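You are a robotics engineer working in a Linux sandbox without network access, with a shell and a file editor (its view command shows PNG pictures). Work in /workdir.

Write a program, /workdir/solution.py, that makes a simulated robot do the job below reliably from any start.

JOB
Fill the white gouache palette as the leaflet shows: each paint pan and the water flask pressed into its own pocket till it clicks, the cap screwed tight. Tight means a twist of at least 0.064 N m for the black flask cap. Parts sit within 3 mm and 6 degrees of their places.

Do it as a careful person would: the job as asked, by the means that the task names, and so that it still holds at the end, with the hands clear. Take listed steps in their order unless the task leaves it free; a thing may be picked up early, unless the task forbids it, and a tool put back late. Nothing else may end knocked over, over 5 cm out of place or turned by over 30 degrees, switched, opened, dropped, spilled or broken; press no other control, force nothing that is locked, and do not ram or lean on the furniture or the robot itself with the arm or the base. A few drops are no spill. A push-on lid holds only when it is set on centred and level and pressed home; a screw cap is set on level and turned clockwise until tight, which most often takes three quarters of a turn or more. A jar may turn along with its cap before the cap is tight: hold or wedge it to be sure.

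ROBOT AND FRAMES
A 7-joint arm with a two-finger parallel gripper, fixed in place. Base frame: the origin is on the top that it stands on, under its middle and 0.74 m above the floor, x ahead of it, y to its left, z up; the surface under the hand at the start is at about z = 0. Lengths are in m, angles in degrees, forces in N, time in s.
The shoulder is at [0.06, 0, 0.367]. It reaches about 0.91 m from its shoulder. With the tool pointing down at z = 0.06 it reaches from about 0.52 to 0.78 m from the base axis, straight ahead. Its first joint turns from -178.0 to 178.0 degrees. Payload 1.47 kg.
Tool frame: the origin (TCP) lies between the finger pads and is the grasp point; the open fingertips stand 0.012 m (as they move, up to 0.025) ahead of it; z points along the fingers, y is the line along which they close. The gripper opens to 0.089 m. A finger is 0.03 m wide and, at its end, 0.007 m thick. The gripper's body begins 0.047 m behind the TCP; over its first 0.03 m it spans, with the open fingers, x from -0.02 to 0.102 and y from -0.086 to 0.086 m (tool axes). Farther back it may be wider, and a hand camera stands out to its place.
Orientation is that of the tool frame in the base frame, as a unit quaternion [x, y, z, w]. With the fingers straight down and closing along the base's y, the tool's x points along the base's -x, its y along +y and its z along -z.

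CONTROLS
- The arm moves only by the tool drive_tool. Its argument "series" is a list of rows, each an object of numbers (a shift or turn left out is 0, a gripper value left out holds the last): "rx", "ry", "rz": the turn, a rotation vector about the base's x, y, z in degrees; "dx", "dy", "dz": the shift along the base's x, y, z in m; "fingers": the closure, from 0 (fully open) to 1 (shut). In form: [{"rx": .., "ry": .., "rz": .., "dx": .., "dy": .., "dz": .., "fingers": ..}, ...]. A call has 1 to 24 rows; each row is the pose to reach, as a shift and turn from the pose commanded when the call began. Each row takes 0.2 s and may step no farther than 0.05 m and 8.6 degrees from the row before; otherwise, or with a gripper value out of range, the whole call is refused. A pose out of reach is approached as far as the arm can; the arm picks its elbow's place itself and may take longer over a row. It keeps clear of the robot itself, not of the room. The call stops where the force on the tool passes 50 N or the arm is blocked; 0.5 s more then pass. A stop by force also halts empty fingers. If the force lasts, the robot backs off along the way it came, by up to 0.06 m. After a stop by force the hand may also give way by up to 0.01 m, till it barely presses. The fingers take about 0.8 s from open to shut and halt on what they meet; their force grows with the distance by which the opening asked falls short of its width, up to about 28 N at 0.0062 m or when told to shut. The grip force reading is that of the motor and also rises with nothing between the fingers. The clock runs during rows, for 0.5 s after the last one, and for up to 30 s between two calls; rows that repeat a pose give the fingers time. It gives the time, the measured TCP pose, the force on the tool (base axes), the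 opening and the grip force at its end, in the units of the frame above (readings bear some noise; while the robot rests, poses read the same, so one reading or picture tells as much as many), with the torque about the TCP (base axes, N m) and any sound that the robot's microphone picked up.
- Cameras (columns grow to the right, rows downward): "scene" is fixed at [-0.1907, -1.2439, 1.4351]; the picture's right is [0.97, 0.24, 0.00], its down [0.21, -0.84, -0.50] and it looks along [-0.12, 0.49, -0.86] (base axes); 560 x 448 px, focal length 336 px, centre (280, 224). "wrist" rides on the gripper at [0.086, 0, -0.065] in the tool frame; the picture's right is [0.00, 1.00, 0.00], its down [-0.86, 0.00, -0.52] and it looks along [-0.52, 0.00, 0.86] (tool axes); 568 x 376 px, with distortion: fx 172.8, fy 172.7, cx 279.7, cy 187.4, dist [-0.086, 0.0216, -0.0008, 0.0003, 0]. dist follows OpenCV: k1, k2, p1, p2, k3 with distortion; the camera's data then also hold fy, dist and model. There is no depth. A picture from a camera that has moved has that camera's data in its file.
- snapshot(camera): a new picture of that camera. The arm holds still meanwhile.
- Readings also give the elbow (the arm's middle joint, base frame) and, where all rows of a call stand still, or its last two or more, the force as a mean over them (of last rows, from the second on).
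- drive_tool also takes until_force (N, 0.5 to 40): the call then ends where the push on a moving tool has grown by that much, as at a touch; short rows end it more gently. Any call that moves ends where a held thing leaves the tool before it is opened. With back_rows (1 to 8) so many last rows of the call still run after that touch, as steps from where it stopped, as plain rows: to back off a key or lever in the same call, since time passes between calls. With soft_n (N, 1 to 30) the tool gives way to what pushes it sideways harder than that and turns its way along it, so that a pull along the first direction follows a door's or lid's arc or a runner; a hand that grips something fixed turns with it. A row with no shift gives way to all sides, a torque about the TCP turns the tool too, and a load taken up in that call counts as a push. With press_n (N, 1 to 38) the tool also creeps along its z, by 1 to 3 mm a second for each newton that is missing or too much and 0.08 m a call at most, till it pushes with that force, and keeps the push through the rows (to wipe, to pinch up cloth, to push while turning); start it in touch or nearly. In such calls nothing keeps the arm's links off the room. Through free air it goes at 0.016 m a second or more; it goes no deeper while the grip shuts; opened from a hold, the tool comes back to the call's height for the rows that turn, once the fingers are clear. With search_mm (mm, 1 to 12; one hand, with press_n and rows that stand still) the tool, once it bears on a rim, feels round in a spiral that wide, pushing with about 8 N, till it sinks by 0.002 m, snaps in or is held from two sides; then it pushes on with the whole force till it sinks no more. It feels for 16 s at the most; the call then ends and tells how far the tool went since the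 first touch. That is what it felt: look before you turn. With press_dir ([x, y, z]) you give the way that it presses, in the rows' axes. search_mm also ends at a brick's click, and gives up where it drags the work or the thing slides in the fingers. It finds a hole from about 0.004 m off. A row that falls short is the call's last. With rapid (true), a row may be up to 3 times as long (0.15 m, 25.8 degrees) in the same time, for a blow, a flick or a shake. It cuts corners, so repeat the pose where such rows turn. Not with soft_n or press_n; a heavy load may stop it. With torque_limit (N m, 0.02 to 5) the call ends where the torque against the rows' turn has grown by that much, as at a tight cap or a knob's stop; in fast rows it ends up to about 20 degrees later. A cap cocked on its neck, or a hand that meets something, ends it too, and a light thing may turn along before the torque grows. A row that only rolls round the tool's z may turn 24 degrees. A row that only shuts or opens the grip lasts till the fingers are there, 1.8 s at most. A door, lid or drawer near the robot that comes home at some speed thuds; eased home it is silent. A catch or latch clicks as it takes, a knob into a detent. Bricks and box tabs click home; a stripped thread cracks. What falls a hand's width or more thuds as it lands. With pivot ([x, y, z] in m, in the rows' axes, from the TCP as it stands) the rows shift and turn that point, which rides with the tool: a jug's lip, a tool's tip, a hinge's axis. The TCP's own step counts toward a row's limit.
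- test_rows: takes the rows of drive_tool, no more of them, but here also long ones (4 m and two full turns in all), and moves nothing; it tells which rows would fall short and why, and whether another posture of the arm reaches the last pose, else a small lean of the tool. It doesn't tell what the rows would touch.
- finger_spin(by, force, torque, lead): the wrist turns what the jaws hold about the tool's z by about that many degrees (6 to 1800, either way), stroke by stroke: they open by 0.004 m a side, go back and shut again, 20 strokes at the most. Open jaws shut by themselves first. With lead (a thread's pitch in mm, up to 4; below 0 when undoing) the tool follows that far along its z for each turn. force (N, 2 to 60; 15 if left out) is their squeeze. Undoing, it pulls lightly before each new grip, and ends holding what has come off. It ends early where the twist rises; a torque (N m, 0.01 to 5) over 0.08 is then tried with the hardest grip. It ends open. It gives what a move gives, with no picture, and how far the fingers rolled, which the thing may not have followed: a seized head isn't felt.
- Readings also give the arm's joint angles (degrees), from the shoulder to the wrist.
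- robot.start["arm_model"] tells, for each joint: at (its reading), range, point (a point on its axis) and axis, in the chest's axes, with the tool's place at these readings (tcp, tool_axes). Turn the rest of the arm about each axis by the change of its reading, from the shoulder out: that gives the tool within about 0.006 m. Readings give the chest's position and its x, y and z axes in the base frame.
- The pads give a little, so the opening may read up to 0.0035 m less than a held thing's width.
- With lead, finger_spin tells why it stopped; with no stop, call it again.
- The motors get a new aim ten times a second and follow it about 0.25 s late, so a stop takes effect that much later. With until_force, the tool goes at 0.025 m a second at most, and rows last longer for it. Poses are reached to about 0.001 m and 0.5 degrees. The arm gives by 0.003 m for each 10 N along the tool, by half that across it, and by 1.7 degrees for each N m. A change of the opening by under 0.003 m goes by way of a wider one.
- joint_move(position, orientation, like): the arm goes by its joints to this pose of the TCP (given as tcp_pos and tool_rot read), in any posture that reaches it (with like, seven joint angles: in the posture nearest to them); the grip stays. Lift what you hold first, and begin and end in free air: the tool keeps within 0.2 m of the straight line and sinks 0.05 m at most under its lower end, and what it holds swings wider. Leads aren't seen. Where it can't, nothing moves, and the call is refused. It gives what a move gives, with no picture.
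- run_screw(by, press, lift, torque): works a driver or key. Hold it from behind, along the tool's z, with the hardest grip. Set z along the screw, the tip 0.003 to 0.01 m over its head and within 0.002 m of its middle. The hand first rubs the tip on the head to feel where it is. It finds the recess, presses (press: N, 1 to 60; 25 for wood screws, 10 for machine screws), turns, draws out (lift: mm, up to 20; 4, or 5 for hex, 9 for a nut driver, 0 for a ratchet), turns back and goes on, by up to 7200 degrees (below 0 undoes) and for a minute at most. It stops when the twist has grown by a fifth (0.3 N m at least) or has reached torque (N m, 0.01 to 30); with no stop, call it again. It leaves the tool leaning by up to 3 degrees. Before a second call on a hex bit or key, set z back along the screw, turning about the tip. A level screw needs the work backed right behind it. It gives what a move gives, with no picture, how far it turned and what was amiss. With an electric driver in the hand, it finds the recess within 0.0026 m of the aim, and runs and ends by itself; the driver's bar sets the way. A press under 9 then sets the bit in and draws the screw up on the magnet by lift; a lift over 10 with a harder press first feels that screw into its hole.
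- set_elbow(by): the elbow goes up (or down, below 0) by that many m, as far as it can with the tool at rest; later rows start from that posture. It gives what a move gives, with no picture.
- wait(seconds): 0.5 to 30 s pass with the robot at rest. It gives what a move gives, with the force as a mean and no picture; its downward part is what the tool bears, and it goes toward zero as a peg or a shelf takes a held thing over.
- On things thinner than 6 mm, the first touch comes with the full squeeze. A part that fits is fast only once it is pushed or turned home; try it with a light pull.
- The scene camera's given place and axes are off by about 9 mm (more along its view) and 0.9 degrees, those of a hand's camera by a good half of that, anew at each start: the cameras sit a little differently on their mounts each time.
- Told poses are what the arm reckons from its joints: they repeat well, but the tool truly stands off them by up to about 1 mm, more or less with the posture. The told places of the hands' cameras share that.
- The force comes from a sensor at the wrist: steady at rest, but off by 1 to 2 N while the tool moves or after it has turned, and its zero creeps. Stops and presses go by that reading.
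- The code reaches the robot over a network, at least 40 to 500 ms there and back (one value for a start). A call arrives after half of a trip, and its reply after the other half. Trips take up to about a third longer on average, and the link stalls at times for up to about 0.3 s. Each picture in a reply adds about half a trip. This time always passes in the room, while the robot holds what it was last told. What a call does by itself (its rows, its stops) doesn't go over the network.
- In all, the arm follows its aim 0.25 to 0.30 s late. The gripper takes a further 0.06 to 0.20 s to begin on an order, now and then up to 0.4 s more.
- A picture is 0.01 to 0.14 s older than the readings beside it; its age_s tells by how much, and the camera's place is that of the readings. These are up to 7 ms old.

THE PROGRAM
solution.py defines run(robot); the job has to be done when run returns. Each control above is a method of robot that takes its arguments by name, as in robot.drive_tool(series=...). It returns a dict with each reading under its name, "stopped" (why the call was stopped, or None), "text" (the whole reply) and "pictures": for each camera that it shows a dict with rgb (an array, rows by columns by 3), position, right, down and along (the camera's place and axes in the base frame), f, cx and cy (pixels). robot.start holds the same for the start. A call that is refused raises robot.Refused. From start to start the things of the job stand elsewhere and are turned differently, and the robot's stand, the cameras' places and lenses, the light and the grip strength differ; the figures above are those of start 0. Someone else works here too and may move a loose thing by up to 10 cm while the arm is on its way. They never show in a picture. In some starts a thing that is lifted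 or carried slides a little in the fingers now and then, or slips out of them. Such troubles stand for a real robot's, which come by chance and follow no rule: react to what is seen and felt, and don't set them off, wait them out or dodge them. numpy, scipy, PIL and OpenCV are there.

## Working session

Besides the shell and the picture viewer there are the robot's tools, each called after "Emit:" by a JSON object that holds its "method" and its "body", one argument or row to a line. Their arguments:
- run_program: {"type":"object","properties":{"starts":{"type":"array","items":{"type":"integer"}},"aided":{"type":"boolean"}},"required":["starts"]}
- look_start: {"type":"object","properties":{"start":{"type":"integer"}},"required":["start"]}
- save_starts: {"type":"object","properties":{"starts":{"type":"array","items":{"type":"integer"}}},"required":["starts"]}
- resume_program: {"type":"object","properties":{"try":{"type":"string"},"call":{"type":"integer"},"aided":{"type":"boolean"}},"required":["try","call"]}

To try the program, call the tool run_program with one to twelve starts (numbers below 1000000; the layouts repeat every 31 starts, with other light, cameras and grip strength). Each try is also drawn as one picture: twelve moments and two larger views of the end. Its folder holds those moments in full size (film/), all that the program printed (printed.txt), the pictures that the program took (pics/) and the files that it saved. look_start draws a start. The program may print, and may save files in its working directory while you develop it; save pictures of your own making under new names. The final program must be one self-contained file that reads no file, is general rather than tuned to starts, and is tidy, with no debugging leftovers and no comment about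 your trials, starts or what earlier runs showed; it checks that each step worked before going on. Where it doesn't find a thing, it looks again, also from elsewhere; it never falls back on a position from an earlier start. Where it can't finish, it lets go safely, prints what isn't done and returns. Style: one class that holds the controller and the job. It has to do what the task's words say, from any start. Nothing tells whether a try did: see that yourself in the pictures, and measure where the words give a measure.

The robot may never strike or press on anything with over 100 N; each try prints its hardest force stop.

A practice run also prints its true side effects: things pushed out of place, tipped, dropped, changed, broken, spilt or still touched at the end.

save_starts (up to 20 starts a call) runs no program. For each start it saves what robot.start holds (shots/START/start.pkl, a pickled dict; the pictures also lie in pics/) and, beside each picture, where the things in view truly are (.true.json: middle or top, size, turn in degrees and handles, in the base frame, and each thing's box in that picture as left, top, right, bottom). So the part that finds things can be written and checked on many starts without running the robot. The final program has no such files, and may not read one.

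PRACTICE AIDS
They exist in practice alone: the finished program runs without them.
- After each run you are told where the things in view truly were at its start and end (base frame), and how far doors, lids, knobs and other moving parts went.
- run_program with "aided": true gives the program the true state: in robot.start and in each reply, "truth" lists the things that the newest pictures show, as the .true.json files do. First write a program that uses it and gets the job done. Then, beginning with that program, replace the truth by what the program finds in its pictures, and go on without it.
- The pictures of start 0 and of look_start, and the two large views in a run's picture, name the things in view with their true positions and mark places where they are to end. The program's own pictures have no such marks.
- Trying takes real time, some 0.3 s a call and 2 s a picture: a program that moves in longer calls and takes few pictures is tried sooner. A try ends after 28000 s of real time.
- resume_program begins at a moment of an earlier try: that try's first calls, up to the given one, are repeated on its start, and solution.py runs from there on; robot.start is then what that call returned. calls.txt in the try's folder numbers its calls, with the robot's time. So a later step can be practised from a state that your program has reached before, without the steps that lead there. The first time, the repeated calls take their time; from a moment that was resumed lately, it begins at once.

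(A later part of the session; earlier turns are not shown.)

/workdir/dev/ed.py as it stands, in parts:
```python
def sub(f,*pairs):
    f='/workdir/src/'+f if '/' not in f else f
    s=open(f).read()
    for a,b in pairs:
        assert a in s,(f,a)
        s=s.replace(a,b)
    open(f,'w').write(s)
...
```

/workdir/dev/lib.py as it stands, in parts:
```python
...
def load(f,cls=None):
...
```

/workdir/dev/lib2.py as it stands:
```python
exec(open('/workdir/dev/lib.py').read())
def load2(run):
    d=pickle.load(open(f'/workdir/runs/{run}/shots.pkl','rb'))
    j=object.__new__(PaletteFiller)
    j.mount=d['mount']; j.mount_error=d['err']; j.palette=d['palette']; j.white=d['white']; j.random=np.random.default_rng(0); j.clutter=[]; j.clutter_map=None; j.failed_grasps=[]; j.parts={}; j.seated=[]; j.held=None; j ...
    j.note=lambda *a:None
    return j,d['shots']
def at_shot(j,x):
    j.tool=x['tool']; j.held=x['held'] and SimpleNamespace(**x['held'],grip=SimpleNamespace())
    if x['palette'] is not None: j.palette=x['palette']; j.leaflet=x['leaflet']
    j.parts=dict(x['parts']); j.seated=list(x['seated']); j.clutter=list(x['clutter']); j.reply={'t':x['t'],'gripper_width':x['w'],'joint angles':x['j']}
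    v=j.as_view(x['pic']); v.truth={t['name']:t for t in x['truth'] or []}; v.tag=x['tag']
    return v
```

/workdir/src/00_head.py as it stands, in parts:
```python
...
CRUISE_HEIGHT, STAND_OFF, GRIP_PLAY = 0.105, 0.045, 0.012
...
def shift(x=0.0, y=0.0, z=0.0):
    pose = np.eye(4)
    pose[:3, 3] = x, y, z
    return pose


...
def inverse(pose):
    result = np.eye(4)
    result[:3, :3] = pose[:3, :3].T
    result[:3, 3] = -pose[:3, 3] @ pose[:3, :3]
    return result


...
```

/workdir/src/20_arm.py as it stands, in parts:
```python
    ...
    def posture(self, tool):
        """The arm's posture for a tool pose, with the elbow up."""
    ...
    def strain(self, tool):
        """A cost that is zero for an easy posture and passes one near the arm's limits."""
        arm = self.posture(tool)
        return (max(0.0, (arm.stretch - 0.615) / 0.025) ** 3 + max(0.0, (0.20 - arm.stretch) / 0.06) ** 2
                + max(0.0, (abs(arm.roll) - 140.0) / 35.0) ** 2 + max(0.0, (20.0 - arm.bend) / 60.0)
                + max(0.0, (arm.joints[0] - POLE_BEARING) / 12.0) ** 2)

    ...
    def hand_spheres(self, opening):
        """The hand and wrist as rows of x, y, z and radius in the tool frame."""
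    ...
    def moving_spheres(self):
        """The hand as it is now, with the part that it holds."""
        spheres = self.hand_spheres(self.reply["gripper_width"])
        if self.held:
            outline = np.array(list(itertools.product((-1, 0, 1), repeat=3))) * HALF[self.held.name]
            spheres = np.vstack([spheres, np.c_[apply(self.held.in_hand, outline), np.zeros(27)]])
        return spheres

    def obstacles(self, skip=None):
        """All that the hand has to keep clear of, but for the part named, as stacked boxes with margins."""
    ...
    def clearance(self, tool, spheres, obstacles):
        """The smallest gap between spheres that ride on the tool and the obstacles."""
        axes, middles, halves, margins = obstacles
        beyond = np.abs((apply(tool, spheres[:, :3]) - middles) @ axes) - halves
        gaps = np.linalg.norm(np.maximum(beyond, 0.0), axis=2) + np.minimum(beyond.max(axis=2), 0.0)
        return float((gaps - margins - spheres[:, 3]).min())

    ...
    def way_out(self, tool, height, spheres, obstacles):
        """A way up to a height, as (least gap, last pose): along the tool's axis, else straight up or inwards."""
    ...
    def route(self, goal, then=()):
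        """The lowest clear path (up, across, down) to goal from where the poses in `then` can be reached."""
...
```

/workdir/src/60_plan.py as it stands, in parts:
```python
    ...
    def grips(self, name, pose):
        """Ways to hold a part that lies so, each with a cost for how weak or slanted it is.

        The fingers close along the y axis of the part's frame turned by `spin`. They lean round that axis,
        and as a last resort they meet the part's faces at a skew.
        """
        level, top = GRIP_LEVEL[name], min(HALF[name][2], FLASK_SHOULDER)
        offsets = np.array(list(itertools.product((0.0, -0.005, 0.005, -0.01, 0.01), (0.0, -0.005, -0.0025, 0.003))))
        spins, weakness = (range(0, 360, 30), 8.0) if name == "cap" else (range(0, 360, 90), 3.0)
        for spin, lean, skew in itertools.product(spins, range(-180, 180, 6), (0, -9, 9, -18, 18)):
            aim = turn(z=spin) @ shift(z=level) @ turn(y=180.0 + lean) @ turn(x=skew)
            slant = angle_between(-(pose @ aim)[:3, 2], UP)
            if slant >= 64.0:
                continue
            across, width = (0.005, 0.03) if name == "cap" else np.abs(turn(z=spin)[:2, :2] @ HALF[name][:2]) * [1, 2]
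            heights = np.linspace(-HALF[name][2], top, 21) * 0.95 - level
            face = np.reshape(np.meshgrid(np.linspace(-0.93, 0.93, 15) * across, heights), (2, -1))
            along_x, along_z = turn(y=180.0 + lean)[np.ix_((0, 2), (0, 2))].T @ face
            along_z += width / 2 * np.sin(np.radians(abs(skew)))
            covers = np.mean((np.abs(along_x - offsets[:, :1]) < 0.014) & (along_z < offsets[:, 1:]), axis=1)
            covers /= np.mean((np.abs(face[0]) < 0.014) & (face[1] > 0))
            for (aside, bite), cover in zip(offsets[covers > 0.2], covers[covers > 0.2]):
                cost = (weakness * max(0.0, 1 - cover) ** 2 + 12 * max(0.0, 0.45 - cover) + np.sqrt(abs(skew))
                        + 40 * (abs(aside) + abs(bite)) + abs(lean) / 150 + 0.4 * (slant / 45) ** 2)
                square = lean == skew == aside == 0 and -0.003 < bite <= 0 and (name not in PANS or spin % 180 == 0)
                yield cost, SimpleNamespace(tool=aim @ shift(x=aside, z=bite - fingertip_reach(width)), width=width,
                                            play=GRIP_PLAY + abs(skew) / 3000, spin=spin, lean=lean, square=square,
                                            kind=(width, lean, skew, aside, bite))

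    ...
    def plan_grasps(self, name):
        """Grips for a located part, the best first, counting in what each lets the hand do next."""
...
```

```bash
cd /workdir; cat > dev/t_route.py <<'EOF'
exec(open('/workdir/dev/lib2.py').read())
run='038_start85'
j,shots=load2(run); d=pickle.load(open(f'/workdir/runs/{run}/shots.pkl','rb')); j.arm_model=d['arm_model']
x=[s for s in shots if s['t']<=134][-1]; at_shot(j,x)
print(j.parts['orange'][:3,3], j.tool[:3,3], j.reply)
j.in_reach=lambda p:True
for n,(cost,grip) in enumerate(j.plan_grasps('orange')):
    tool=j.parts['orange']@grip.tool; goal=tool@shift(z=-STAND_OFF)
    sp,ob=j.moving_spheres(),j.obstacles()
    a=j.posture(tool); b=j.posture(goal)
    print(n,round(cost,1),grip.spin,np.round(grip.kind,4),'joints',a.joints.round(),b.joints.round(),'stretch',round(a.stretch,3),round(b.stretch,3),'gap',round(j.clearance(goal,sp,ob),4), 'wayout',round(j.way_out(goal,0.16,sp,ob)[0],4), j.route(goal,[tool]) is not None)
    if n>25: break
EOF
python dev/t_route.py
```

```text
[0.19968517 0.00700131 0.007     ] [0.2995 0.1055 0.0918] {'t': 133.5, 'gripper_width': 0.0407, 'joint angles': [23.0, -1.1, 0.7, 170.3, -0.7, 11.0, -140.5]}
0 15.9 90 [ 2.0e-02 -1.2e+01 -9.0e+00 -1.0e-02 -2.5e-03] joints [ -6.  13.   0. 175. -62.  10.  62.] [ 10.  -9.   0. 180. -14.  23.  29.] stretch 0.167 0.138 gap 0.0397 wayout 0.0465 False
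1 16.7 90 [ 2.0e-02 -1.2e+01 -9.0e+00 -1.0e-02  0.0e+00] joints [ -6.  13.   0. 175. -67.  10.  67.] [  9.  -8.   0. 180. -15.  22.  29.] stretch 0.167 0.138 gap 0.0374 wayout 0.046 False
2 16.7 90 [ 2.0e-02 -6.0e+00 -9.0e+00 -1.0e-02 -2.5e-03] joints [ 25.  15.   0. 183.  32.  -9.   0.] [  9. -14.   0. 186. -25.  17.  39.] stretch 0.125 0.109 gap 0.0386 wayout 0.0398 False
3 17.2 90 [ 2.0e-02 -6.0e+00 -9.0e+00  0.0e+00 -2.5e-03] joints [ 26.  15.   0. 181.  36.  -8.  -4.] [  8. -11.   0. 184. -27.  17.  39.] stretch 0.135 0.119 gap 0.0401 wayout 0.0497 False
4 17.6 90 [ 2.0e-02 -6.0e+00 -9.0e+00 -5.0e-03 -2.5e-03] joints [ 25.  15.   0. 182.  34.  -8.  -2.] [  8. -12.   0. 185. -26.  17.  39.] stretch 0.13 0.114 gap 0.0404 wayout 0.0447 False
5 17.6 90 [ 0.02 -6.   -9.   -0.01  0.  ] joints [ 25.  16.   0. 182.  28. -10.   4.] [  8. -12.   0. 186. -27.  16.  40.] stretch 0.127 0.111 gap 0.0385 wayout 0.0393 False
6 18.8 90 [ 2.0e-02 -1.2e+01 -9.0e+00 -5.0e-03 -2.5e-03] joints [ -6.  13.   0. 174. -61.  10.  61.] [  9.  -7.   0. 179. -15.  23.  29.] stretch 0.17 0.143 gap 0.0389 wayout 0.0491 False
7 20.2 90 [ 2.0e-02  0.0e+00 -1.8e+01  5.0e-03 -2.5e-03] joints [ 55.  25.   0. 172.  85.  -9. -23.] [ 13.  -5.   0. 178. -52.  22.  71.] stretch 0.181 0.149 gap 0.0408 wayout 0.0487 False
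8 20.4 90 [ 2.0e-02  0.0e+00 -1.8e+01 -5.0e-03 -2.5e-03] joints [ 57.  24.   0. 175.  71.  -9.  -6.] [ 14.  -7.   0. 179. -52.  22.  71.] stretch 0.162 0.142 gap 0.0359 wayout 0.039 False
9 20.5 90 [ 2.0e-02  0.0e+00 -1.8e+01  0.0e+00 -2.5e-03] joints [ 56.  24.   0. 174.  78.  -8. -14.] [ 14.  -6.   0. 179. -52.  22.  71.] stretch 0.172 0.146 gap 0.0404 wayout 0.0439 False
```

```bash
cd /workdir; cat > dev/t_route2.py <<'EOF'
exec(open('/workdir/dev/lib2.py').read())
run='038_start85'
j,shots=load2(run); d=pickle.load(open(f'/workdir/runs/{run}/shots.pkl','rb')); j.arm_model=d['arm_model']
x=[s for s in shots if s['t']<=134][-1]; v=at_shot(j,x)
cv2.imwrite('v.png',cv2.resize(v.rgb[...,::-1].clip(0,255).astype(np.uint8),None,fx=2,fy=2,interpolation=cv2.INTER_CUBIC))
pose=j.parts['orange']; ob=j.obstacles(skip='orange')
print((inverse(j.palette)@pose).round(3))
rows=[]
for cost,g in j.grips('orange',pose):
    tool=pose@g.tool
    st=max(j.strain(tool),j.strain(tool@shift(z=-STAND_OFF)))
    if st>2.5: continue
    sp=j.hand_spheres(g.width+g.play)
    gap=j.clearance(tool,np.vstack([sp,j.hand_spheres(g.width)]),ob)
    if gap<-0.001: continue
    otw=np.vstack([sp-[0,0,b,0] for b in (0.003,0.006,0.01,0.015,0.025,STAND_OFF)])
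    rows.append((round(cost,1),g.spin,np.round(g.kind,4).tolist(),round(gap*1e3,1),round(j.clearance(tool,otw,ob)*1e3,1),round(st,2),j.posture(tool).joints.round().tolist(),j.posture(tool@shift(z=-STAND_OFF)).joints.round().tolist()))
for r in sorted(rows): print(*r)
EOF
python dev/t_route2.py; grep -n "orange" -A12 runs/032_start54/log.txt | cut -c1-150 | sed -n 1,80p
```

```text
[[-0.777  0.629 -0.     0.243]
 [-0.629 -0.777  0.    -0.144]
 [-0.     0.     1.     0.007]
 [ 0.     0.     0.     1.   ]]
0.6 90 [0.02, -12.0, 0.0, -0.01, 0.003] 0.3 0.3 1.57 [22.0, 15.0, 0.0, 175.0, 91.0, 6.0, -63.0] [2.0, -8.0, 0.0, 183.0, 6.0, 18.0, 3.0]
0.7 90 [0.02, -18.0, 0.0, -0.01, 0.003] 0.1 0.1 0.51 [8.0, 14.0, 0.0, 175.0, 27.0, 10.0, -13.0] [1.0, -3.0, 0.0, 176.0, 5.0, 25.0, 2.0]
0.9 90 [0.02, -24.0, 0.0, -0.01, 0.003] 0.0 0.0 0.06 [2.0, 15.0, 0.0, 170.0, 11.0, 18.0, -3.0] [-0.0, 3.0, 0.0, 170.0, 5.0, 32.0, 2.0]
0.9 90 [0.02, -12.0, 0.0, -0.01, 0.0] 0.8 0.3 1.55 [-23.0, 17.0, 0.0, 171.0, -49.0, 5.0, 32.0] [2.0, -10.0, 0.0, 183.0, 5.0, 19.0, 3.0]
0.9 270 [0.02, 24.0, 0.0, 0.01, 0.003] 0.0 0.0 1.23 [2.0, 15.0, 0.0, 170.0, 11.0, 18.0, 177.0] [-0.0, 3.0, 0.0, 170.0, 5.0, 32.0, -178.0]
1.0 90 [0.02, -30.0, 0.0, -0.01, 0.003] -0.1 -0.1 0.0 [0.0, 18.0, 0.0, 165.0, 7.0, 27.0, -1.0] [-1.0, 8.0, 0.0, 163.0, 4.0, 38.0, 1.0]
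1.0 270 [0.02, 30.0, 0.0, 0.01, 0.003] -0.1 -0.1 1.25 [0.0, 18.0, 0.0, 165.0, 7.0, 27.0, 179.0] [-1.0, 8.0, 0.0, 163.0, 4.0, 38.0, -179.0]
1.1 90 [0.02, -18.0, 0.0, -0.01, 0.0] 0.8 0.1 0.53 [7.0, 13.0, 0.0, 175.0, 22.0, 10.0, -10.0] [1.0, -4.0, 0.0, 176.0, 5.0, 26.0, 2.0]
1.2 90 [0.02, -36.0, 0.0, -0.01, 0.003] -0.1 -0.1 0.0 [-1.0, 22.0, 0.0, 159.0, 6.0, 35.0, -0.0] [-1.0, 14.0, 0.0, 157.0, 4.0, 45.0, 1.0]
1.2 270 [0.02, 36.0, 0.0, 0.01, 0.003] -0.1 -0.1 1.29 [-1.0, 22.0, 0.0, 159.0, 6.0, 35.0, 180.0] [-1.0, 14.0, 0.0, 157.0, 4.0, 45.0, -179.0]
1.4 0 [0.032, 42.0, 0.0, 0.005, -0.0025] -0.9 -1.1 1.03 [57.0, 50.0, 0.0, 138.0, 148.0, -35.0, 6.0] [58.0, 45.0, 0.0, 136.0, 154.0, -42.0, 0.0]
1.4 90 [0.02, -24.0, 0.0, -0.01, 0.0] 1.0 0.0 0.05 [2.0, 14.0, 0.0, 170.0, 10.0, 19.0, -2.0] [-0.0, 2.0, 0.0, 170.0, 4.0, 33.0, 2.0]
1.4 180 [0.032, -42.0, 0.0, -0.005, -0.0025] -0.9 -1.1 2.33 [57.0, 50.0, 0.0, 138.0, 148.0, -35.0, -174.0] [58.0, 45.0, 0.0, 136.0, 154.0, -42.0, -180.0]
1.4 270 [0.02, 24.0, 0.0, 0.01, 0.0] 1.0 0.0 1.23 [2.0, 14.0, 0.0, 170.0, 10.0, 19.0, 178.0] [-0.0, 2.0, 0.0, 170.0, 4.0, 33.0, -178.0]
1.4 270 [0.02, 42.0, 0.0, 0.01, 0.003] -0.0 -0.9 1.3 [-1.0, 26.0, 0.0, 154.0, 5.0, 42.0, -180.0] [-2.0, 21.0, 0.0, 150.0, 4.0, 51.0, -179.0]
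1.5 0 [0.032, 48.0, 0.0, 0.005, -0.0025] -0.7 0.1 1.13 [58.0, 56.0, 0.0, 132.0, 151.0, -41.0, 5.0] [60.0, 51.0, 0.0, 129.0, 156.0, -48.0, 0.0]
1.5 0 [0.032, 48.0, 0.0, 0.01, 0.0] -0.8 -0.8 1.12 [58.0, 55.0, 0.0, 133.0, 150.0, -41.0, 6.0] [59.0, 50.0, 0.0, 131.0, 155.0, -47.0, 1.0]
1.5 270 [0.02, 48.0, 0.0, 0.01, 0.003] 0.1 -1.7 1.32 [-3.0, 59.0, 0.0, 116.0, -177.0, -53.0, 0.0] [-3.0, 56.0, 0.0, 113.0, -177.0, -59.0, 1.0]
1.6 90 [0.02, -30.0, 0.0, -0.01, 0.0] 0.8 -0.1 0.0 [0.0, 17.0, 0.0, 165.0, 7.0, 28.0, -1.0] [-1.0, 8.0, 0.0, 163.0, 4.0, 39.0, 1.0]
1.6 270 [0.02, 30.0, 0.0, 0.01, 0.0] 0.8 -0.1 1.27 [0.0, 17.0, 0.0, 165.0, 7.0, 28.0, 179.0] [-1.0, 8.0, 0.0, 163.0, 4.0, 39.0, -179.0]
1.6 270 [0.02, 54.0, 0.0, 0.01, 0.003] -0.2 -2.0 1.43 [-3.0, 65.0, 0.0, 110.0, -177.0, -59.0, 0.0] [-3.0, 62.0, 0.0, 106.0, -177.0, -66.0, 1.0]
1.7 90 [0.02, -36.0, 0.0, -0.01, 0.0] -0.0 -0.1 0.0 [-1.0, 21.0, 0.0, 159.0, 6.0, 35.0, -0.0] [-2.0, 14.0, 0.0, 156.0, 4.0, 46.0, 1.0]
1.7 270 [0.02, 36.0, 0.0, 0.01, 0.0] -0.0 -0.1 1.3 [-1.0, 21.0, 0.0, 159.0, 6.0, 35.0, 180.0] [-2.0, 14.0, 0.0, 156.0, 4.0, 46.0, -179.0]
1.8 270 [0.02, 42.0, 0.0, 0.01, 0.0] -0.9 -0.9 1.3 [-1.0, 26.0, 0.0, 153.0, 5.0, 43.0, -180.0] [-2.0, 20.0, 0.0, 150.0, 3.0, 52.0, -179.0]
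2.2 0 [0.032, 48.0, 0.0, 0.01, -0.0025] -0.6 -0.8 1.12 [58.0, 55.0, 0.0, 133.0, 150.0, -41.0, 5.0] [60.0, 50.0, 0.0, 130.0, 155.0, -47.0, 0.0]
2.7 90 [0.02, -12.0, 0.0, -0.01, -0.0025] 0.4 2.5 1.55 [-6.0, 12.0, 0.0, 181.0, -38.0, -0.0, 38.0] [2.0, -11.0, 0.0, 183.0, 5.0, 20.0, 3.0]
2.7 90 [0.02, -12.0, 0.0, 0.0, -0.005] -0.5 2.8 1.16 [20.0, 13.0, 0.0, 174.0, 57.0, 6.0, -31.0] [1.0, -9.0, 0.0, 181.0, 4.0, 20.0, 3.0]
3.3 90 [0.02, 0.0, -9.0, -0.005, 0.003] -0.8 1.2 2.46 [35.0, 24.0, 0.0, 184.0, 18.0, -22.0, 25.0] [-8.0, -6.0, 0.0, 181.0, -64.0, 10.0, 62.0]
3.4 0 [0.032, 42.0, 0.0, 0.0, -0.005] -0.0 -0.3 1.04 [58.0, 51.0, 0.0, 136.0, 149.0, -36.0, 6.0] [59.0, 45.0, 0.0, 135.0, 155.0, -42.0, -0.0]
3.4 0 [0.032, 48.0, 0.0, 0.005, -0.005] 0.4 0.0 1.13 [58.0, 56.0, 0.0, 132.0, 151.0, -41.0, 5.0] [60.0, 51.0, 0.0, 129.0, 156.0, -48.0, 0.0]
3.4 270 [0.02, 48.0, 0.0, 0.01, -0.0025] -0.0 -1.4 1.34 [-3.0, 59.0, 0.0, 116.0, -177.0, -53.0, 0.0] [-3.0, 56.0, 0.0, 112.0, -177.0, -60.0, 1.0]
3.6 90 [0.02, -18.0, 0.0, -0.01, -0.0025] 0.2 1.8 0.54 [6.0, 12.0, 0.0, 176.0, 19.0, 11.0, -8.0] [1.0, -5.0, 0.0, 176.0, 5.0, 27.0, 2.0]
3.6 90 [0.02, -6.0, -9.0, -0.005, 0.0] 0.3 3.0 2.06 [25.0, 16.0, 0.0, 182.0, 31.0, -9.0, 0.0] [7.0, -11.0, 0.0, 185.0, -28.0, 16.0, 41.0]
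3.6 90 [0.02, -6.0, 0.0, 0.005, -0.005] 0.6 4.0 2.48 [0.0, 13.0, 0.0, 183.0, -4.0, -10.0, 10.0] [2.0, -14.0, 0.0, 186.0, 4.0, 13.0, 5.0]
3.7 90 [0.02, -12.0, -9.0, -0.005, 0.0] -0.0 1.8 0.91 [-6.0, 14.0, 0.0, 174.0, -65.0, 10.0, 65.0] [9.0, -6.0, 0.0, 179.0, -16.0, 22.0, 29.0]
3.7 90 [0.02, -6.0, -9.0, -0.01, 0.003] -0.3 1.6 2.22 [26.0, 18.0, 0.0, 182.0, 25.0, -11.0, 7.0] [6.0, -10.0, 0.0, 185.0, -31.0, 15.0, 43.0]
3.8 90 [0.02, -12.0, -9.0, -0.01, 0.003] -0.4 1.0 1.06 [-5.0, 14.0, 0.0, 175.0, -74.0, 9.0, 74.0] [9.0, -6.0, 0.0, 180.0, -16.0, 21.0, 30.0]
3.8 90 [0.02, -12.0, 9.0, -0.01, 0.003] -0.4 -0.7 1.33 [11.0, 15.0, 0.0, 172.0, 84.0, 12.0, -67.0] [-5.0, -7.0, 0.0, 182.0, 29.0, 20.0, -26.0]
3.9 270 [0.02, 42.0, 0.0, 0.01, -0.0025] 0.2 -1.2 1.3 [-1.0, 25.0, 0.0, 153.0, 5.0, 43.0, -180.0] [-2.0, 20.0, 0.0, 149.0, 3.0, 53.0, -179.0]
4.0 90 [0.02, -18.0, -9.0, -0.01, 0.003] -0.7 0.4 0.29 [1.0, 14.0, 0.0, 173.0, -31.0, 13.0, 37.0] [9.0, -1.0, 0.0, 174.0, -9.0, 27.0, 22.0]
4.0 90 [0.02, -18.0, 9.0, -0.01, 0.003] -0.7 -1.1 0.42 [5.0, 15.0, 0.0, 172.0, 53.0, 15.0, -42.0] [-7.0, -2.0, 0.0, 176.0, 20.0, 26.0, -19.0]
4.0 90 [0.02, -12.0, -9.0, 0.0, -0.0025] -0.4 3.2 0.77 [-5.0, 14.0, 0.0, 173.0, -59.0, 10.0, 60.0] [9.0, -6.0, 0.0, 178.0, -15.0, 22.0, 29.0]
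4.0 90 [0.02, 0.0, -9.0, 0.01, 0.0] -0.7 4.0 2.41 [29.0, 21.0, 0.0, 183.0, 23.0, -19.0, 13.0] [0.0, -10.0, 0.0, 186.0, -59.0, 10.0, 65.0]
4.0 270 [0.02, 60.0, 0.0, 0.01, -0.005] -1.0 -2.4 1.57 [-3.0, 70.0, 0.0, 103.0, -177.0, -67.0, 0.0] [-3.0, 69.0, 0.0, 97.0, -177.0, -74.0, 1.0]
4.1 90 [0.02, -36.0, 0.0, -0.01, -0.0025] 0.2 -0.4 0.0 [-1.0, 21.0, 0.0, 159.0, 5.0, 36.0, -0.0] [-2.0, 14.0, 0.0, 156.0, 4.0, 46.0, 1.0]
4.1 90 [0.02, -24.0, -9.0, -0.01, 0.003] -1.0 -0.2 0.01 [6.0, 16.0, 0.0, 169.0, -12.0, 21.0, 22.0] [8.0, 4.0, 0.0, 168.0, -6.0, 33.0, 18.0]
4.1 90 [0.02, -24.0, 0.0, -0.01, -0.0025] 0.2 1.1 0.04 [2.0, 14.0, 0.0, 170.0, 9.0, 20.0, -2.0] [-0.0, 1.0, 0.0, 169.0, 4.0, 33.0, 2.0]
4.1 90 [0.02, -24.0, 9.0, -0.01, 0.003] -1.0 -1.2 0.01 [-2.0, 16.0, 0.0, 169.0, 31.0, 21.0, -26.0] [-9.0, 3.0, 0.0, 169.0, 15.0, 33.0, -15.0]
4.1 90 [0.02, -6.0, -9.0, -0.01, 0.0] 1.6 4.6 2.29 [25.0, 16.0, 0.0, 182.0, 28.0, -10.0, 4.0] [8.0, -12.0, 0.0, 186.0, -27.0, 16.0, 40.0]
4.1 270 [0.02, 24.0, 0.0, 0.01, -0.0025] 0.2 1.1 1.24 [2.0, 14.0, 0.0, 170.0, 9.0, 20.0, 178.0] [-0.0, 1.0, 0.0, 169.0, 4.0, 33.0, -178.0]
4.1 270 [0.02, 24.0, 9.0, 0.01, 0.003] -1.0 -0.2 0.41 [6.0, 16.0, 0.0, 169.0, -12.0, 21.0, -158.0] [8.0, 4.0, 0.0, 168.0, -6.0, 33.0, -162.0]
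4.1 270 [0.02, 36.0, 0.0, 0.01, -0.0025] 0.2 -0.4 1.31 [-1.0, 21.0, 0.0, 159.0, 5.0, 36.0, 180.0] [-2.0, 14.0, 0.0, 156.0, 4.0, 46.0, -179.0]
4.3 90 [0.02, -12.0, -9.0, -0.01, 0.0] 1.0 3.9 1.07 [-6.0, 13.0, 0.0, 175.0, -67.0, 10.0, 67.0] [9.0, -8.0, 0.0, 180.0, -15.0, 22.0, 29.0]
4.3 90 [0.02, -12.0, 9.0, -0.01, 0.0] -0.7 -0.7 1.36 [9.0, 13.0, 0.0, 176.0, -94.0, -12.0, 109.0] [-6.0, -9.0, 0.0, 182.0, 26.0, 21.0, -24.0]
4.4 90 [0.02, -30.0, 0.0, -0.01, -0.0025] 0.1 0.3 0.0 [0.0, 17.0, 0.0, 165.0, 7.0, 28.0, -0.0] [-1.0, 7.0, 0.0, 163.0, 4.0, 40.0, 1.0]
4.4 90 [0.02, -6.0, -9.0, 0.0, -0.0025] 1.2 4.9 1.88 [26.0, 15.0, 0.0, 181.0, 36.0, -8.0, -4.0] [8.0, -11.0, 0.0, 184.0, -27.0, 17.0, 39.0]
4.4 90 [0.02, -6.0, 0.0, 0.01, -0.005] 0.1 3.5 2.24 [0.0, 13.0, 0.0, 182.0, -4.0, -9.0, 10.0] [2.0, -12.0, 0.0, 185.0, 4.0, 13.0, 4.0]
4.4 270 [0.02, 30.0, 0.0, 0.01, -0.0025] 0.1 0.3 1.28 [0.0, 17.0, 0.0, 165.0, 7.0, 28.0, 180.0] [-1.0, 7.0, 0.0, 163.0, 4.0, 40.0, -179.0]
4.8 90 [0.02, -6.0, -9.0, 0.005, -0.0025] -0.4 4.4 1.67 [28.0, 16.0, 0.0, 179.0, 39.0, -7.0, -5.0] [7.0, -10.0, 0.0, 183.0, -28.0, 16.0, 39.0]
4.9 90 [0.02, -18.0, 0.0, -0.005, -0.005] -0.2 2.6 0.45 [5.0, 11.0, 0.0, 175.0, 16.0, 12.0, -6.0] [0.0, -4.0, 0.0, 175.0, 4.0, 27.0, 2.0]
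4.9 90 [0.02, 0.0, -18.0, 0.0, 0.0] -0.5 2.4 0.83 [55.0, 24.0, 0.0, 175.0, 68.0, -9.0, -6.0] [13.0, -5.0, 0.0, 178.0, -55.0, 21.0, 73.0]
4.9 270 [0.02, 18.0, 0.0, 0.005, -0.005] -0.2 2.6 1.51 [5.0, 11.0, 0.0, 175.0, 16.0, 12.0, 174.0] [0.0, -4.0, 0.0, 175.0, 4.0, 27.0, -178.0]
5.1 0 [0.032, 48.0, 0.0, 0.01, -0.005] -0.8 -0.7 1.13 [58.0, 55.0, 0.0, 133.0, 151.0, -41.0, 5.0] [60.0, 50.0, 0.0, 130.0, 156.0, -48.0, 0.0]
5.1 90 [0.02, -12.0, 0.0, -0.005, -0.005] 0.5 3.9 1.35 [21.0, 13.0, 0.0, 175.0, 61.0, 6.0, -35.0] [2.0, -11.0, 0.0, 182.0, 4.0, 21.0, 3.0]
5.2 90 [0.02, -18.0, -9.0, -0.01, 0.0] 0.4 3.2 0.3 [2.0, 13.0, 0.0, 173.0, -28.0, 14.0, 35.0] [9.0, -2.0, 0.0, 174.0, -9.0, 28.0, 22.0]
5.2 90 [0.02, 0.0, -18.0, -0.005, 0.0] -0.5 2.4 1.03 [55.0, 24.0, 0.0, 177.0, 62.0, -10.0, 1.0] [14.0, -5.0, 0.0, 179.0, -54.0, 21.0, 73.0]
5.2 90 [0.02, 0.0, -18.0, 0.005, 0.0] -0.5 2.4 0.68 [54.0, 25.0, 0.0, 173.0, 74.0, -9.0, -13.0] [13.0, -4.0, 0.0, 178.0, -55.0, 21.0, 72.0]
5.2 270 [0.02, 54.0, -9.0, 0.01, 0.0] -0.8 -2.9 1.44 [-10.0, 65.0, 0.0, 110.0, -173.0, -59.0, -6.0] [-11.0, 62.0, 0.0, 106.0, -174.0, -66.0, -5.0]
5.6 270 [0.02, 48.0, -9.0, 0.01, 0.0] -0.9 -2.2 1.33 [-11.0, 59.0, 0.0, 117.0, -173.0, -53.0, -7.0] [-11.0, 56.0, 0.0, 113.0, -174.0, -60.0, -6.0]
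5.7 90 [0.02, -24.0, -9.0, -0.01, 0.0] -0.2 2.5 0.01 [6.0, 15.0, 0.0, 169.0, -11.0, 21.0, 21.0] [8.0, 3.0, 0.0, 168.0, -5.0, 34.0, 17.0]
5.7 270 [0.02, 24.0, 9.0, 0.01, 0.0] -0.2 2.5 0.41 [6.0, 15.0, 0.0, 169.0, -11.0, 21.0, -159.0] [8.0, 3.0, 0.0, 168.0, -5.0, 34.0, -163.0]
5.8 90 [0.02, -6.0, -9.0, -0.005, -0.0025] 1.9 5.4 2.1 [25.0, 15.0, 0.0, 182.0, 34.0, -8.0, -2.0] [8.0, -12.0, 0.0, 185.0, -26.0, 17.0, 39.0]
5.9 90 [0.02, -6.0, -9.0, 0.01, -0.0025] -0.9 3.9 1.47 [30.0, 17.0, 0.0, 178.0, 43.0, -6.0, -7.0] [6.0, -8.0, 0.0, 182.0, -28.0, 16.0, 40.0]
6.0 90 [0.02, -30.0, -9.0, -0.01, 0.0] -0.9 1.6 0.0 [6.0, 18.0, 0.0, 164.0, -6.0, 29.0, 16.0] [7.0, 9.0, 0.0, 162.0, -3.0, 40.0, 14.0]
6.0 270 [0.02, 30.0, 9.0, 0.01, 0.0] -0.9 1.6 0.55 [6.0, 18.0, 0.0, 164.0, -6.0, 29.0, -164.0] [7.0, 9.0, 0.0, 162.0, -3.0, 40.0, -166.0]
6.2 90 [0.02, -24.0, -9.0, -0.005, -0.0025] -0.4 1.7 0.0 [6.0, 15.0, 0.0, 168.0, -11.0, 22.0, 21.0] [8.0, 4.0, 0.0, 167.0, -5.0, 35.0, 17.0]
6.2 270 [0.02, 24.0, 9.0, 0.005, -0.0025] -0.4 1.7 0.42 [6.0, 15.0, 0.0, 168.0, -11.0, 22.0, -159.0] [8.0, 4.0, 0.0, 167.0, -5.0, 35.0, -163.0]
6.3 90 [0.02, -18.0, -9.0, -0.005, -0.0025] 0.2 3.0 0.24 [3.0, 13.0, 0.0, 173.0, -25.0, 15.0, 33.0] [9.0, -2.0, 0.0, 173.0, -9.0, 28.0, 22.0]
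6.5 90 [0.02, -12.0, -9.0, -0.005, -0.0025] 0.7 4.2 0.91 [-6.0, 13.0, 0.0, 174.0, -61.0, 10.0, 61.0] [9.0, -7.0, 0.0, 179.0, -15.0, 23.0, 29.0]
6.7 90 [0.02, -6.0, -18.0, -0.01, 0.0] -1.0 1.9 1.01 [43.0, 31.0, 0.0, 155.0, 146.0, -13.0, -98.0] [19.0, -6.0, 0.0, 180.0, -36.0, 24.0, 60.0]
6.7 90 [0.02, 0.0, -18.0, -0.01, 0.0] -0.5 2.4 1.24 [56.0, 23.0, 0.0, 178.0, 57.0, -10.0, 6.0] [14.0, -6.0, 0.0, 180.0, -54.0, 21.0, 74.0]
6.7 90 [0.02, 0.0, -18.0, 0.01, 0.0] -0.5 2.4 0.57 [53.0, 26.0, 0.0, 171.0, 81.0, -9.0, -21.0] [12.0, -4.0, 0.0, 177.0, -55.0, 21.0, 72.0]
6.7 90 [0.02, 6.0, -18.0, 0.01, 0.0] -1.0 1.9 1.57 [55.0, 26.0, 0.0, 179.0, 48.0, -19.0, 17.0] [59.0, 18.0, 0.0, 165.0, 132.0, -17.0, -65.0]
7.4 90 [0.02, -6.0, -9.0, -0.01, -0.0025] 4.1 7.0 2.33 [25.0, 15.0, 0.0, 183.0, 32.0, -9.0, 0.0] [9.0, -14.0, 0.0, 186.0, -25.0, 17.0, 39.0]
7.5 90 [0.02, -18.0, -9.0, 0.0, -0.005] 0.3 3.8 0.18 [3.0, 13.0, 0.0, 172.0, -23.0, 15.0, 31.0] [9.0, -1.0, 0.0, 172.0, -9.0, 29.0, 22.0]
7.5 270 [0.02, 18.0, 9.0, 0.0, -0.005] -0.7 2.2 0.4 [3.0, 13.0, 0.0, 172.0, -23.0, 15.0, -149.0] [9.0, -1.0, 0.0, 172.0, -9.0, 29.0, -158.0]
8.1 90 [0.02, 0.0, -18.0, 0.0, -0.0025] 1.9 4.8 0.82 [56.0, 24.0, 0.0, 174.0, 78.0, -8.0, -14.0] [14.0, -6.0, 0.0, 179.0, -52.0, 22.0, 71.0]
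8.4 90 [0.02, -12.0, -9.0, -0.01, -0.0025] 3.5 6.4 1.08 [-6.0, 13.0, 0.0, 175.0, -62.0, 10.0, 62.0] [10.0, -9.0, 0.0, 180.0, -14.0, 23.0, 29.0]
8.4 90 [0.02, -12.0, 9.0, -0.01, -0.0025] -0.1 -0.9 1.39 [7.0, 12.0, 0.0, 177.0, -97.0, -12.0, 110.0] [-6.0, -10.0, 0.0, 182.0, 25.0, 22.0, -23.0]
8.4 270 [0.02, 42.0, 9.0, 0.01, -0.0025] -0.5 1.7 0.76 [5.0, 26.0, 0.0, 152.0, -2.0, 44.0, -170.0] [6.0, 21.0, 0.0, 148.0, -1.0, 53.0, -171.0]
8.5 90 [0.02, -30.0, -9.0, -0.005, -0.005] -0.6 2.5 0.0 [6.0, 18.0, 0.0, 163.0, -5.0, 30.0, 15.0] [7.0, 9.0, 0.0, 160.0, -3.0, 41.0, 14.0]
8.5 270 [0.02, 30.0, 9.0, 0.005, -0.005] -0.6 2.5 0.55 [6.0, 18.0, 0.0, 163.0, -5.0, 30.0, -165.0] [7.0, 9.0, 0.0, 160.0, -3.0, 41.0, -166.0]
8.6 270 [0.02, 60.0, 18.0, 0.01, -0.0025] -1.0 -0.6 1.59 [11.0, 71.0, 0.0, 102.0, 176.0, -68.0, 10.0] [11.0, 71.0, 0.0, 96.0, 177.0, -75.0, 9.0]
8.7 90 [0.02, 0.0, -18.0, -0.005, -0.0025] 1.9 4.8 0.94 [57.0, 24.0, 0.0, 175.0, 71.0, -9.0, -6.0] [14.0, -7.0, 0.0, 179.0, -52.0, 22.0, 71.0]
8.7 90 [0.02, 0.0, -18.0, 0.005, -0.0025] 1.9 4.8 0.71 [55.0, 25.0, 0.0, 172.0, 85.0, -9.0, -23.0] [13.0, -5.0, 0.0, 178.0, -52.0, 22.0, 71.0]
8.8 90 [0.02, -36.0, -9.0, -0.01, -0.0025] 0.4 1.8 0.0 [6.0, 22.0, 0.0, 158.0, -3.0, 37.0, 12.0] [6.0, 15.0, 0.0, 155.0, -2.0, 47.0, 12.0]
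8.8 90 [0.02, -6.0, -18.0, 0.005, -0.0025] -0.2 2.7 0.64 [39.0, 32.0, 0.0, 153.0, -34.0, 15.0, 78.0] [18.0, -4.0, 0.0, 177.0, -37.0, 24.0, 59.0]
8.8 90 [0.02, 6.0, -18.0, -0.005, -0.0025] -0.2 2.7 1.93 [60.0, 26.0, 0.0, 181.0, 44.0, -18.0, 26.0] [64.0, 18.0, 0.0, 166.0, 135.0, -17.0, -64.0]
8.8 270 [0.02, 36.0, 9.0, 0.01, -0.0025] 0.4 2.5 0.66 [6.0, 22.0, 0.0, 158.0, -3.0, 37.0, -168.0] [6.0, 15.0, 0.0, 155.0, -2.0, 47.0, -168.0]
9.0 90 [0.02, -6.0, -18.0, 0.0, -0.0025] 0.4 3.2 0.76 [40.0, 31.0, 0.0, 153.0, -33.0, 15.0, 79.0] [19.0, -5.0, 0.0, 178.0, -36.0, 24.0, 59.0]
9.0 90 [0.02, 6.0, -18.0, 0.0, -0.0025] 0.4 3.2 1.82 [58.0, 26.0, 0.0, 181.0, 46.0, -18.0, 22.0] [62.0, 18.0, 0.0, 165.0, 134.0, -17.0, -65.0]
9.1 270 [0.02, 54.0, 9.0, 0.01, -0.005] -0.8 0.3 1.47 [4.0, 65.0, 0.0, 109.0, 179.0, -61.0, 6.0] [4.0, 63.0, 0.0, 104.0, 180.0, -68.0, 6.0]
9.4 90 [0.02, -6.0, -18.0, 0.01, -0.0025] -0.7 2.2 0.52 [38.0, 32.0, 0.0, 152.0, -34.0, 16.0, 78.0] [17.0, -3.0, 0.0, 177.0, -37.0, 24.0, 59.0]
9.4 90 [0.02, 6.0, -18.0, -0.01, -0.0025] -0.7 2.2 2.0 [62.0, 27.0, 0.0, 182.0, 42.0, -18.0, 30.0] [65.0, 18.0, 0.0, 166.0, 136.0, -16.0, -63.0]
9.6 270 [0.02, 54.0, 18.0, 0.01, -0.0025] -0.2 0.7 1.48 [12.0, 66.0, 0.0, 108.0, 176.0, -62.0, 12.0] [12.0, 64.0, 0.0, 103.0, 176.0, -69.0, 12.0]
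10.2 270 [0.02, 48.0, 18.0, 0.01, -0.0025] -0.2 1.7 1.38 [13.0, 61.0, 0.0, 114.0, 175.0, -56.0, 15.0] [13.0, 58.0, 0.0, 110.0, 176.0, -63.0, 14.0]
10.4 270 [0.02, 60.0, 18.0, 0.01, -0.005] -0.8 0.5 1.59 [11.0, 71.0, 0.0, 102.0, 176.0, -69.0, 10.0] [11.0, 71.0, 0.0, 95.0, 177.0, -76.0, 9.0]
9:[56]    fit orange 3 [0.51 0.93] [ 244. -144.    7.] 0
10-[56]    fit red 3 [0.58 0.97] [-219.  -58.   16.] 0
11-[56]    fit blue 3 [0.51 0.96] [-258. -122.   16.] 0
12-[56]    fit green 3 [0.58 0.85] [248. 130.  15.] 27
13-[56]    fit brown 3 [0.5  0.98] [-269.  -56.   16.] 0
14-[56]    fit flask 3 [0.55 1.  ] [  49. -161.   15.] 90
15-[56]    fit cap 3 [0.67 1.  ] [ 121. -101.   17.] 0
16-[56] yellow
17-[68]    fit yellow 2 [0.69 0.99] [-289.  136.   12.] 40
18-[77]   grip 11.64 spin 0 kind [0.032, -42.0, -9.0, -0.005, -0.005] square False
19-[80]    near yellow 0.77 0.97
20-[80]   shift [0.5 0.5 0. ]
21-[88]   to spot [-120. -180.    9.] 12
--
37:[123] orange
38:[132]    fit orange 2 [0.57 1.  ] [ 244. -144.    7.] 0
39-[141]   grip 10.57 spin 90 kind [0.02, -24.0, 0.0, -0.01, 0.0] square False
40:[142]    near orange 0.65 1.0
41-[142]   shift [ 0.4 -0.   0. ]
42-[145] SETBACK the fingers met something on their way down
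43:[147] orange
44:[157]    fit orange 2 [0.59 0.99] [ 244. -144.    7.] 0
45-[169]   grip 12.98 spin 90 kind [0.02, -24.0, 0.0, -0.01, 0.0] square False
46:[170]    near orange 0.65 1.0
47-[170]   shift [-0.  -0.4  0. ]
48-[173] SETBACK the fingers met something on their way down
49:[175] orange
50:[185]    fit orange 2 [0.6  0.99] [ 244. -144.    7.] 0
51-[185] centring the arm False [-12.3, -13.2, -10.1, 168.8, -5.6, 24.2, 118.0]
52-[200]   grip 15.06 spin 270 kind [0.02, -24.0, 0.0, -0.01, 0.0] square False
53:[201]    near orange 0.65 1.0
54-[201]   shift [ 0.  -0.1  0. ]
55-[204] SETBACK the fingers met something on their way down
56:[206] orange
57:[214]    fit orange 2 [0.58 0.99] [ 244. -145.    7.] 0
58-[214] centring the arm False [-30.0, -13.0, 10.6, 168.4, 6.2, 24.8, 110.0]
59-[230]   grip 15.96 spin 90 kind [0.02, -12.0, -18.0, 0.0, -0.005] square False
60:[231]    near orange 0.66 0.99
61-[231]   shift [0.3 0.4 0. ]
62-[240]   to spot [ -90. -210.   10.] 12
63-[242]   set down [-0.0004 -0.0006 -0.0016] [0.1, -0.1, 0.7]
64:[244] orange
65:[252]    fit orange 2 [0.68 1.  ] [ -90. -211.    7.] 0
66-[259]   grip 0.54 spin 0 kind [0.032, 0.0, 0.0, 0.0, 0.0] square True
67:[260]    near orange 0.74 1.0
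68-[260]   shift [0.3 0.1 0. ]
69-[269]   to seat [-73. -22.  26.] 0
70-[269]   TRUE in hand [1.2 0.4 0.8] 0
71-[269] palette fit [-0.1  -0.16 -0.06 -0.03] 115 117
72-[269]   in hand 0.3 -2.5 1.02 [0.67 1.  ]
73-[271]   lined up [-0.4  0.9  8.8] [ 0.  -0.   0.1]
74-[275]   heard snap
75-[275]   lowered [-0.   0.4 -0. ] [0.4, -0.6, 0.4]
76:[277]    near orange 0.74 1.0
77:[277]   at orange [ 0.4 -0.4  0. ] [ 0.   0.  -0.4]
78-[277] red
79-[283]    fit red 2 [0.63 0.98] [-219.  -58.   16.] 0
80-[286]   grip 1.7 spin 180 kind [0.032, 0.0, 0.0, 0.0, 0.0] square True
81-[287]    near red 0.75 0.98
82-[287]   shift [-0.  -0.1  0. ]
83-[297]   to seat [-46. -22.  26.] 0
84-[297]   TRUE in hand [0.3 0.8 0.4] 1
85-[297] palette fit [-0.01  0.17 -0.03 -0.02] 106 107
86-[297]   in hand -0.9 -3.1 1.04 [0.64 0.99]
87-[299]   lined up [-0.2  0.2  9.4] [-0.2  0.2 -0. ]
88-[302]   heard snap
89-[302]   lowered [-0.8 -0.3  1.1] [-0.2, 0.0, 1.0]
--
183:[585]    near orange 0.57 0.98
184:[585]   at orange [-0.   0.4  0. ] [0.  0.  0.5]
185-[585]    near red 0.59 0.97
186-[585]   at red [0.1 0.3 0. ] [0.  0.  0.1]
187-[585]    near blue 0.52 0.92
188-[585]   at blue [-0.   0.2  0. ] [ 0.   0.  -0.1]
189-[585]    near green 0.49 0.83
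190-[585]   at green [0.1 0.2 0. ] [ 0.   0.  -0.1]
191-[585]    near brown 0.54 0.86
192-[585]   at brown [0.  0.2 0. ] [ 0.   0.  -0.2]
193-[585]    near cap 0.69 1.0
194-[585]   at cap [-0.5 -0.   0. ] [0.  0.  0.6]
```

View /workdir/v.png

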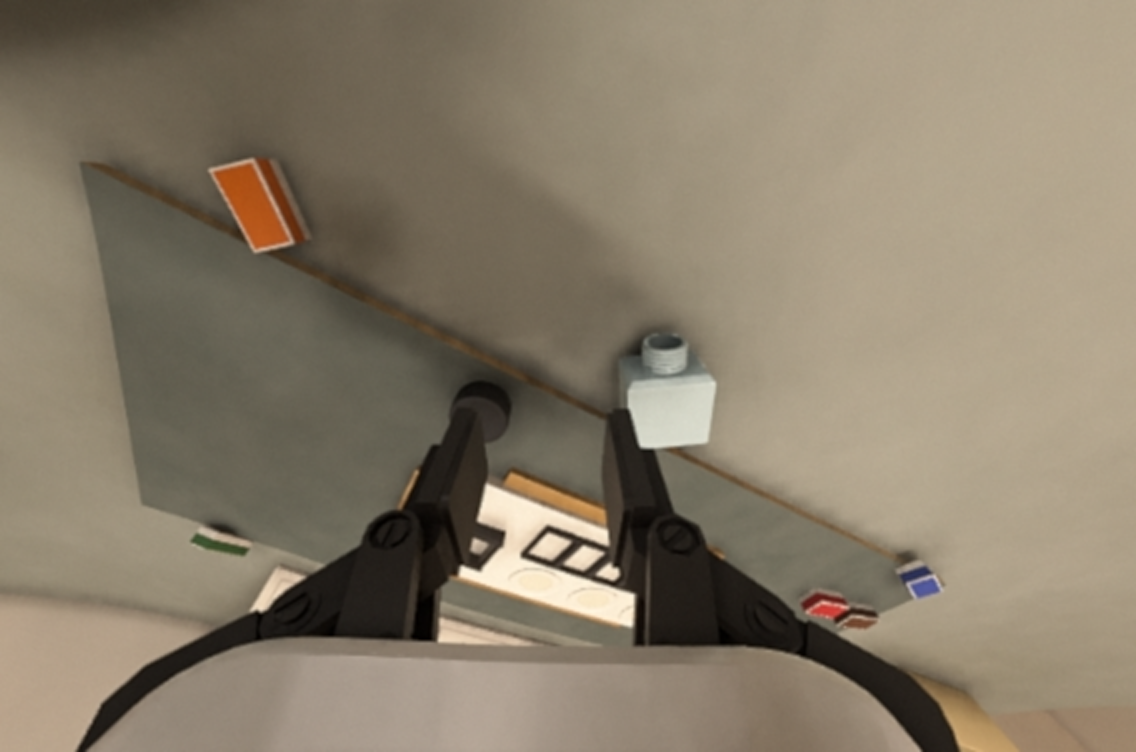

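```bash
cd /workdir; python - <<'EOF'
exec(open('/workdir/dev/ed.py').read())
sub('src/60_plan.py',("offsets = np.array(list(itertools.product((0.0, -0.005, 0.005, -0.01, 0.01), (0.0, -0.005, -0.0025, 0.003))))",
"offsets = np.array(list(itertools.product(np.arange(-4, 5) * 0.005, (0.0, -0.005, -0.0025, 0.003))))"))
EOF
time python dev/t_route.py | head -14; cat dev/ed.py; sed -n 1,60p dev/t_room.py
```

```text
[0.19968517 0.00700131 0.007     ] [0.2995 0.1055 0.0918] {'t': 133.5, 'gripper_width': 0.0407, 'joint angles': [23.0, -1.1, 0.7, 170.3, -0.7, 11.0, -140.5]}
0 7.4 90 [ 2.0e-02 -2.4e+01  0.0e+00 -1.5e-02  3.0e-03] joints [  3.  14.   0. 171.  11.  18.  -3.] [  0.   1.   0. 171.   5.  32.   2.] stretch 0.184 0.187 gap 0.0338 wayout 0.0446 True
1 7.7 90 [ 2.0e-02 -3.0e+01  0.0e+00 -1.5e-02  3.0e-03] joints [  1.  17.   0. 166.   7.  27.  -1.] [ -1.   7.   0. 164.   4.  39.   1.] stretch 0.212 0.221 gap 0.0323 wayout 0.0427 True
2 8.1 90 [ 2.0e-02 -1.8e+01  0.0e+00 -1.5e-02  3.0e-03] joints [  9.  13.   0. 176.  29.  10. -14.] [  1.  -5.   0. 177.   5.  25.   2.] stretch 0.161 0.154 gap 0.0353 wayout 0.0451 True
3 8.7 90 [ 2.0e-02 -2.4e+01  0.0e+00 -2.0e-02  3.0e-03] joints [  3.  13.   0. 172.  12.  18.  -3.] [  0.  -0.   0. 172.   5.  32.   2.] stretch 0.179 0.183 gap 0.0357 wayout 0.0459 True
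4 8.7 90 [ 2.0e-02 -1.8e+01  0.0e+00 -1.5e-02  0.0e+00] joints [  8.  12.   0. 176.  24.  10. -10.] [  1.  -6.   0. 177.   5.  26.   2.] stretch 0.159 0.154 gap 0.038 wayout 0.0459 True
5 8.8 90 [ 2.0e-02 -3.6e+01  0.0e+00 -1.5e-02  3.0e-03] joints [ -0.  21.   0. 160.   6.  35.  -0.] [ -1.  13.   0. 157.   4.  45.   1.] stretch 0.241 0.255 gap 0.031 wayout 0.0413 True
6 9.0 90 [ 2.0e-02 -1.8e+01  0.0e+00 -2.0e-02  3.0e-03] joints [ 10.  12.   0. 177.  30.  10. -15.] [  1.  -6.   0. 178.   5.  26.   2.] stretch 0.156 0.149 gap 0.0368 wayout 0.0403 True
7 9.2 90 [ 2.0e-02 -2.4e+01  0.0e+00 -1.5e-02  0.0e+00] joints [  2.  13.   0. 171.  10.  19.  -2.] [ -0.   1.   0. 171.   4.  33.   2.] stretch 0.183 0.188 gap 0.0365 wayout 0.047 True
8 9.3 90 [ 2.e-02 -3.e+01  0.e+00 -2.e-02  3.e-03] joints [  1.  16.   0. 167.   8.  27.  -1.] [ -1.   6.   0. 165.   4.  39.   1.] stretch 0.207 0.217 gap 0.0342 wayout 0.0438 True
9 10.0 90 [  0.02  -12.      0.     -0.015   0.   ] joints [-22.  20.   0. 165. -30.   7.  14.] [  2. -11.   0. 184.   5.  20.   3.] stretch 0.215 0.121 gap 0.038 wayout 0.0396 False
10 10.2 90 [ 2.0e-02 -3.0e+01  0.0e+00 -1.5e-02  0.0e+00] joints [  1.  16.   0. 166.   7.  28.  -1.] [ -1.   7.   0. 164.   4.  39.   1.] stretch 0.212 0.222 gap 0.035 wayout 0.0452 True
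11 10.6 90 [ 2.0e-02 -1.2e+01  0.0e+00 -1.5e-02  3.0e-03] joints [ 18.  14.   0. 179. -69.  -5.  93.] [  2. -10.   0. 184.   6.  18.   3.] stretch 0.145 0.121 gap 0.0364 wayout 0.0388 False
12 10.7 270 [2.0e-02 3.0e+01 0.0e+00 1.5e-02 3.0e-03] joints [  1.  17.   0. 166.   7.  27. 179.] [  -1.    7.    0.  164.    4.   39. -179.] stretch 0.212 0.221 gap 0.0323 wayout 0.0427 False
def sub(f,*pairs):
    f='/workdir/src/'+f if '/' not in f else f
    s=open(f).read()
    for a,b in pairs:
        assert a in s,(f,a)
        s=s.replace(a,b)
    open(f,'w').write(s)
def between(f,a,b,new):
    f='/workdir/src/'+f if '/' not in f else f
    s=open(f).read(); i=s.index(a); k=s.index(b,i) if b else len(s)
    open(f,'w').write(s[:i]+new+s[k:])
exec(open('/workdir/dev/lib2.py').read())
import os,time
from multiprocessing import Pool
def one(r):
    j,S=load2(r[5:]); P=inverse(j.palette); rng=np.random.default_rng(len(S))
    k=next((i for i,s in enumerate(S) if s['tag']=='look_closely'),None)
    if k is None: return []
    at_shot(j,S[k]); t=next((t for s in S for t in s['truth'] or [] if 'basket' in t['name']),None)
    j.clutter=[block(shift(*t['centre'][:2])@turn(z=t['yaw']),(0,0),(0.132,0.123),0.06,margin=0.007)] if t else []
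    base=dict(j.parts); out=[]
    for n in base:
      for rep in range(2):
        j.parts=dict(base); ob=j.obstacles(skip=n)
        for _ in range(50):
            a=rng.uniform(0,360); p=base[n][:3,3]+apply(turn(z=a),[rng.uniform(0.04,0.1),0,0]); q=apply(P,p)
            b=max(abs(q[0])-0.31,abs(q[1])-0.125); size=np.hypot(*HALF[n][:2])
            if abs(b)<size*0.8: continue
            z=HALF[n][2]+0.009*(b<0)
            if min(j.clearance(np.eye(4),np.array([[p[0],p[1],h,size+0.004]]),j.raised(ob)) for h in(0.012,0.03,0.08 if q[1]<0 else 0.03))>0 and np.hypot(*p[:2])<0.86: break
        else: continue
        pose=shift(p[0],p[1],z)@turn(z=rng.uniform(0,360)); j.parts[n]=pose
        taking=lambda g:j.awkwardness(pose@g.tool,g,ob)
        c,g=next(cheapest_first(by_cost(j.grips(n,pose)),taking),(np.inf,None))
        out.append((r[9:],n,(q[:2]*1e3).round().tolist(),p[:2].round(2).tolist(),round(c,1),g and g.kind[2]))
    return out
with Pool(2) as p: R=sum(p.map(one,[r for r in sorted(glob.glob('runs/03[246]_*')) if os.path.exists(r+'/shots.pkl')]),[])
print(len(R),'none',sum(np.isinf(r[4]) for r in R),'skew',sum(bool(r[5]) for r in R))
for r in R:
    if r[4]>9: print(r)
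real	0m8.683s
user	0m8.766s
sys	0m0.073s
```

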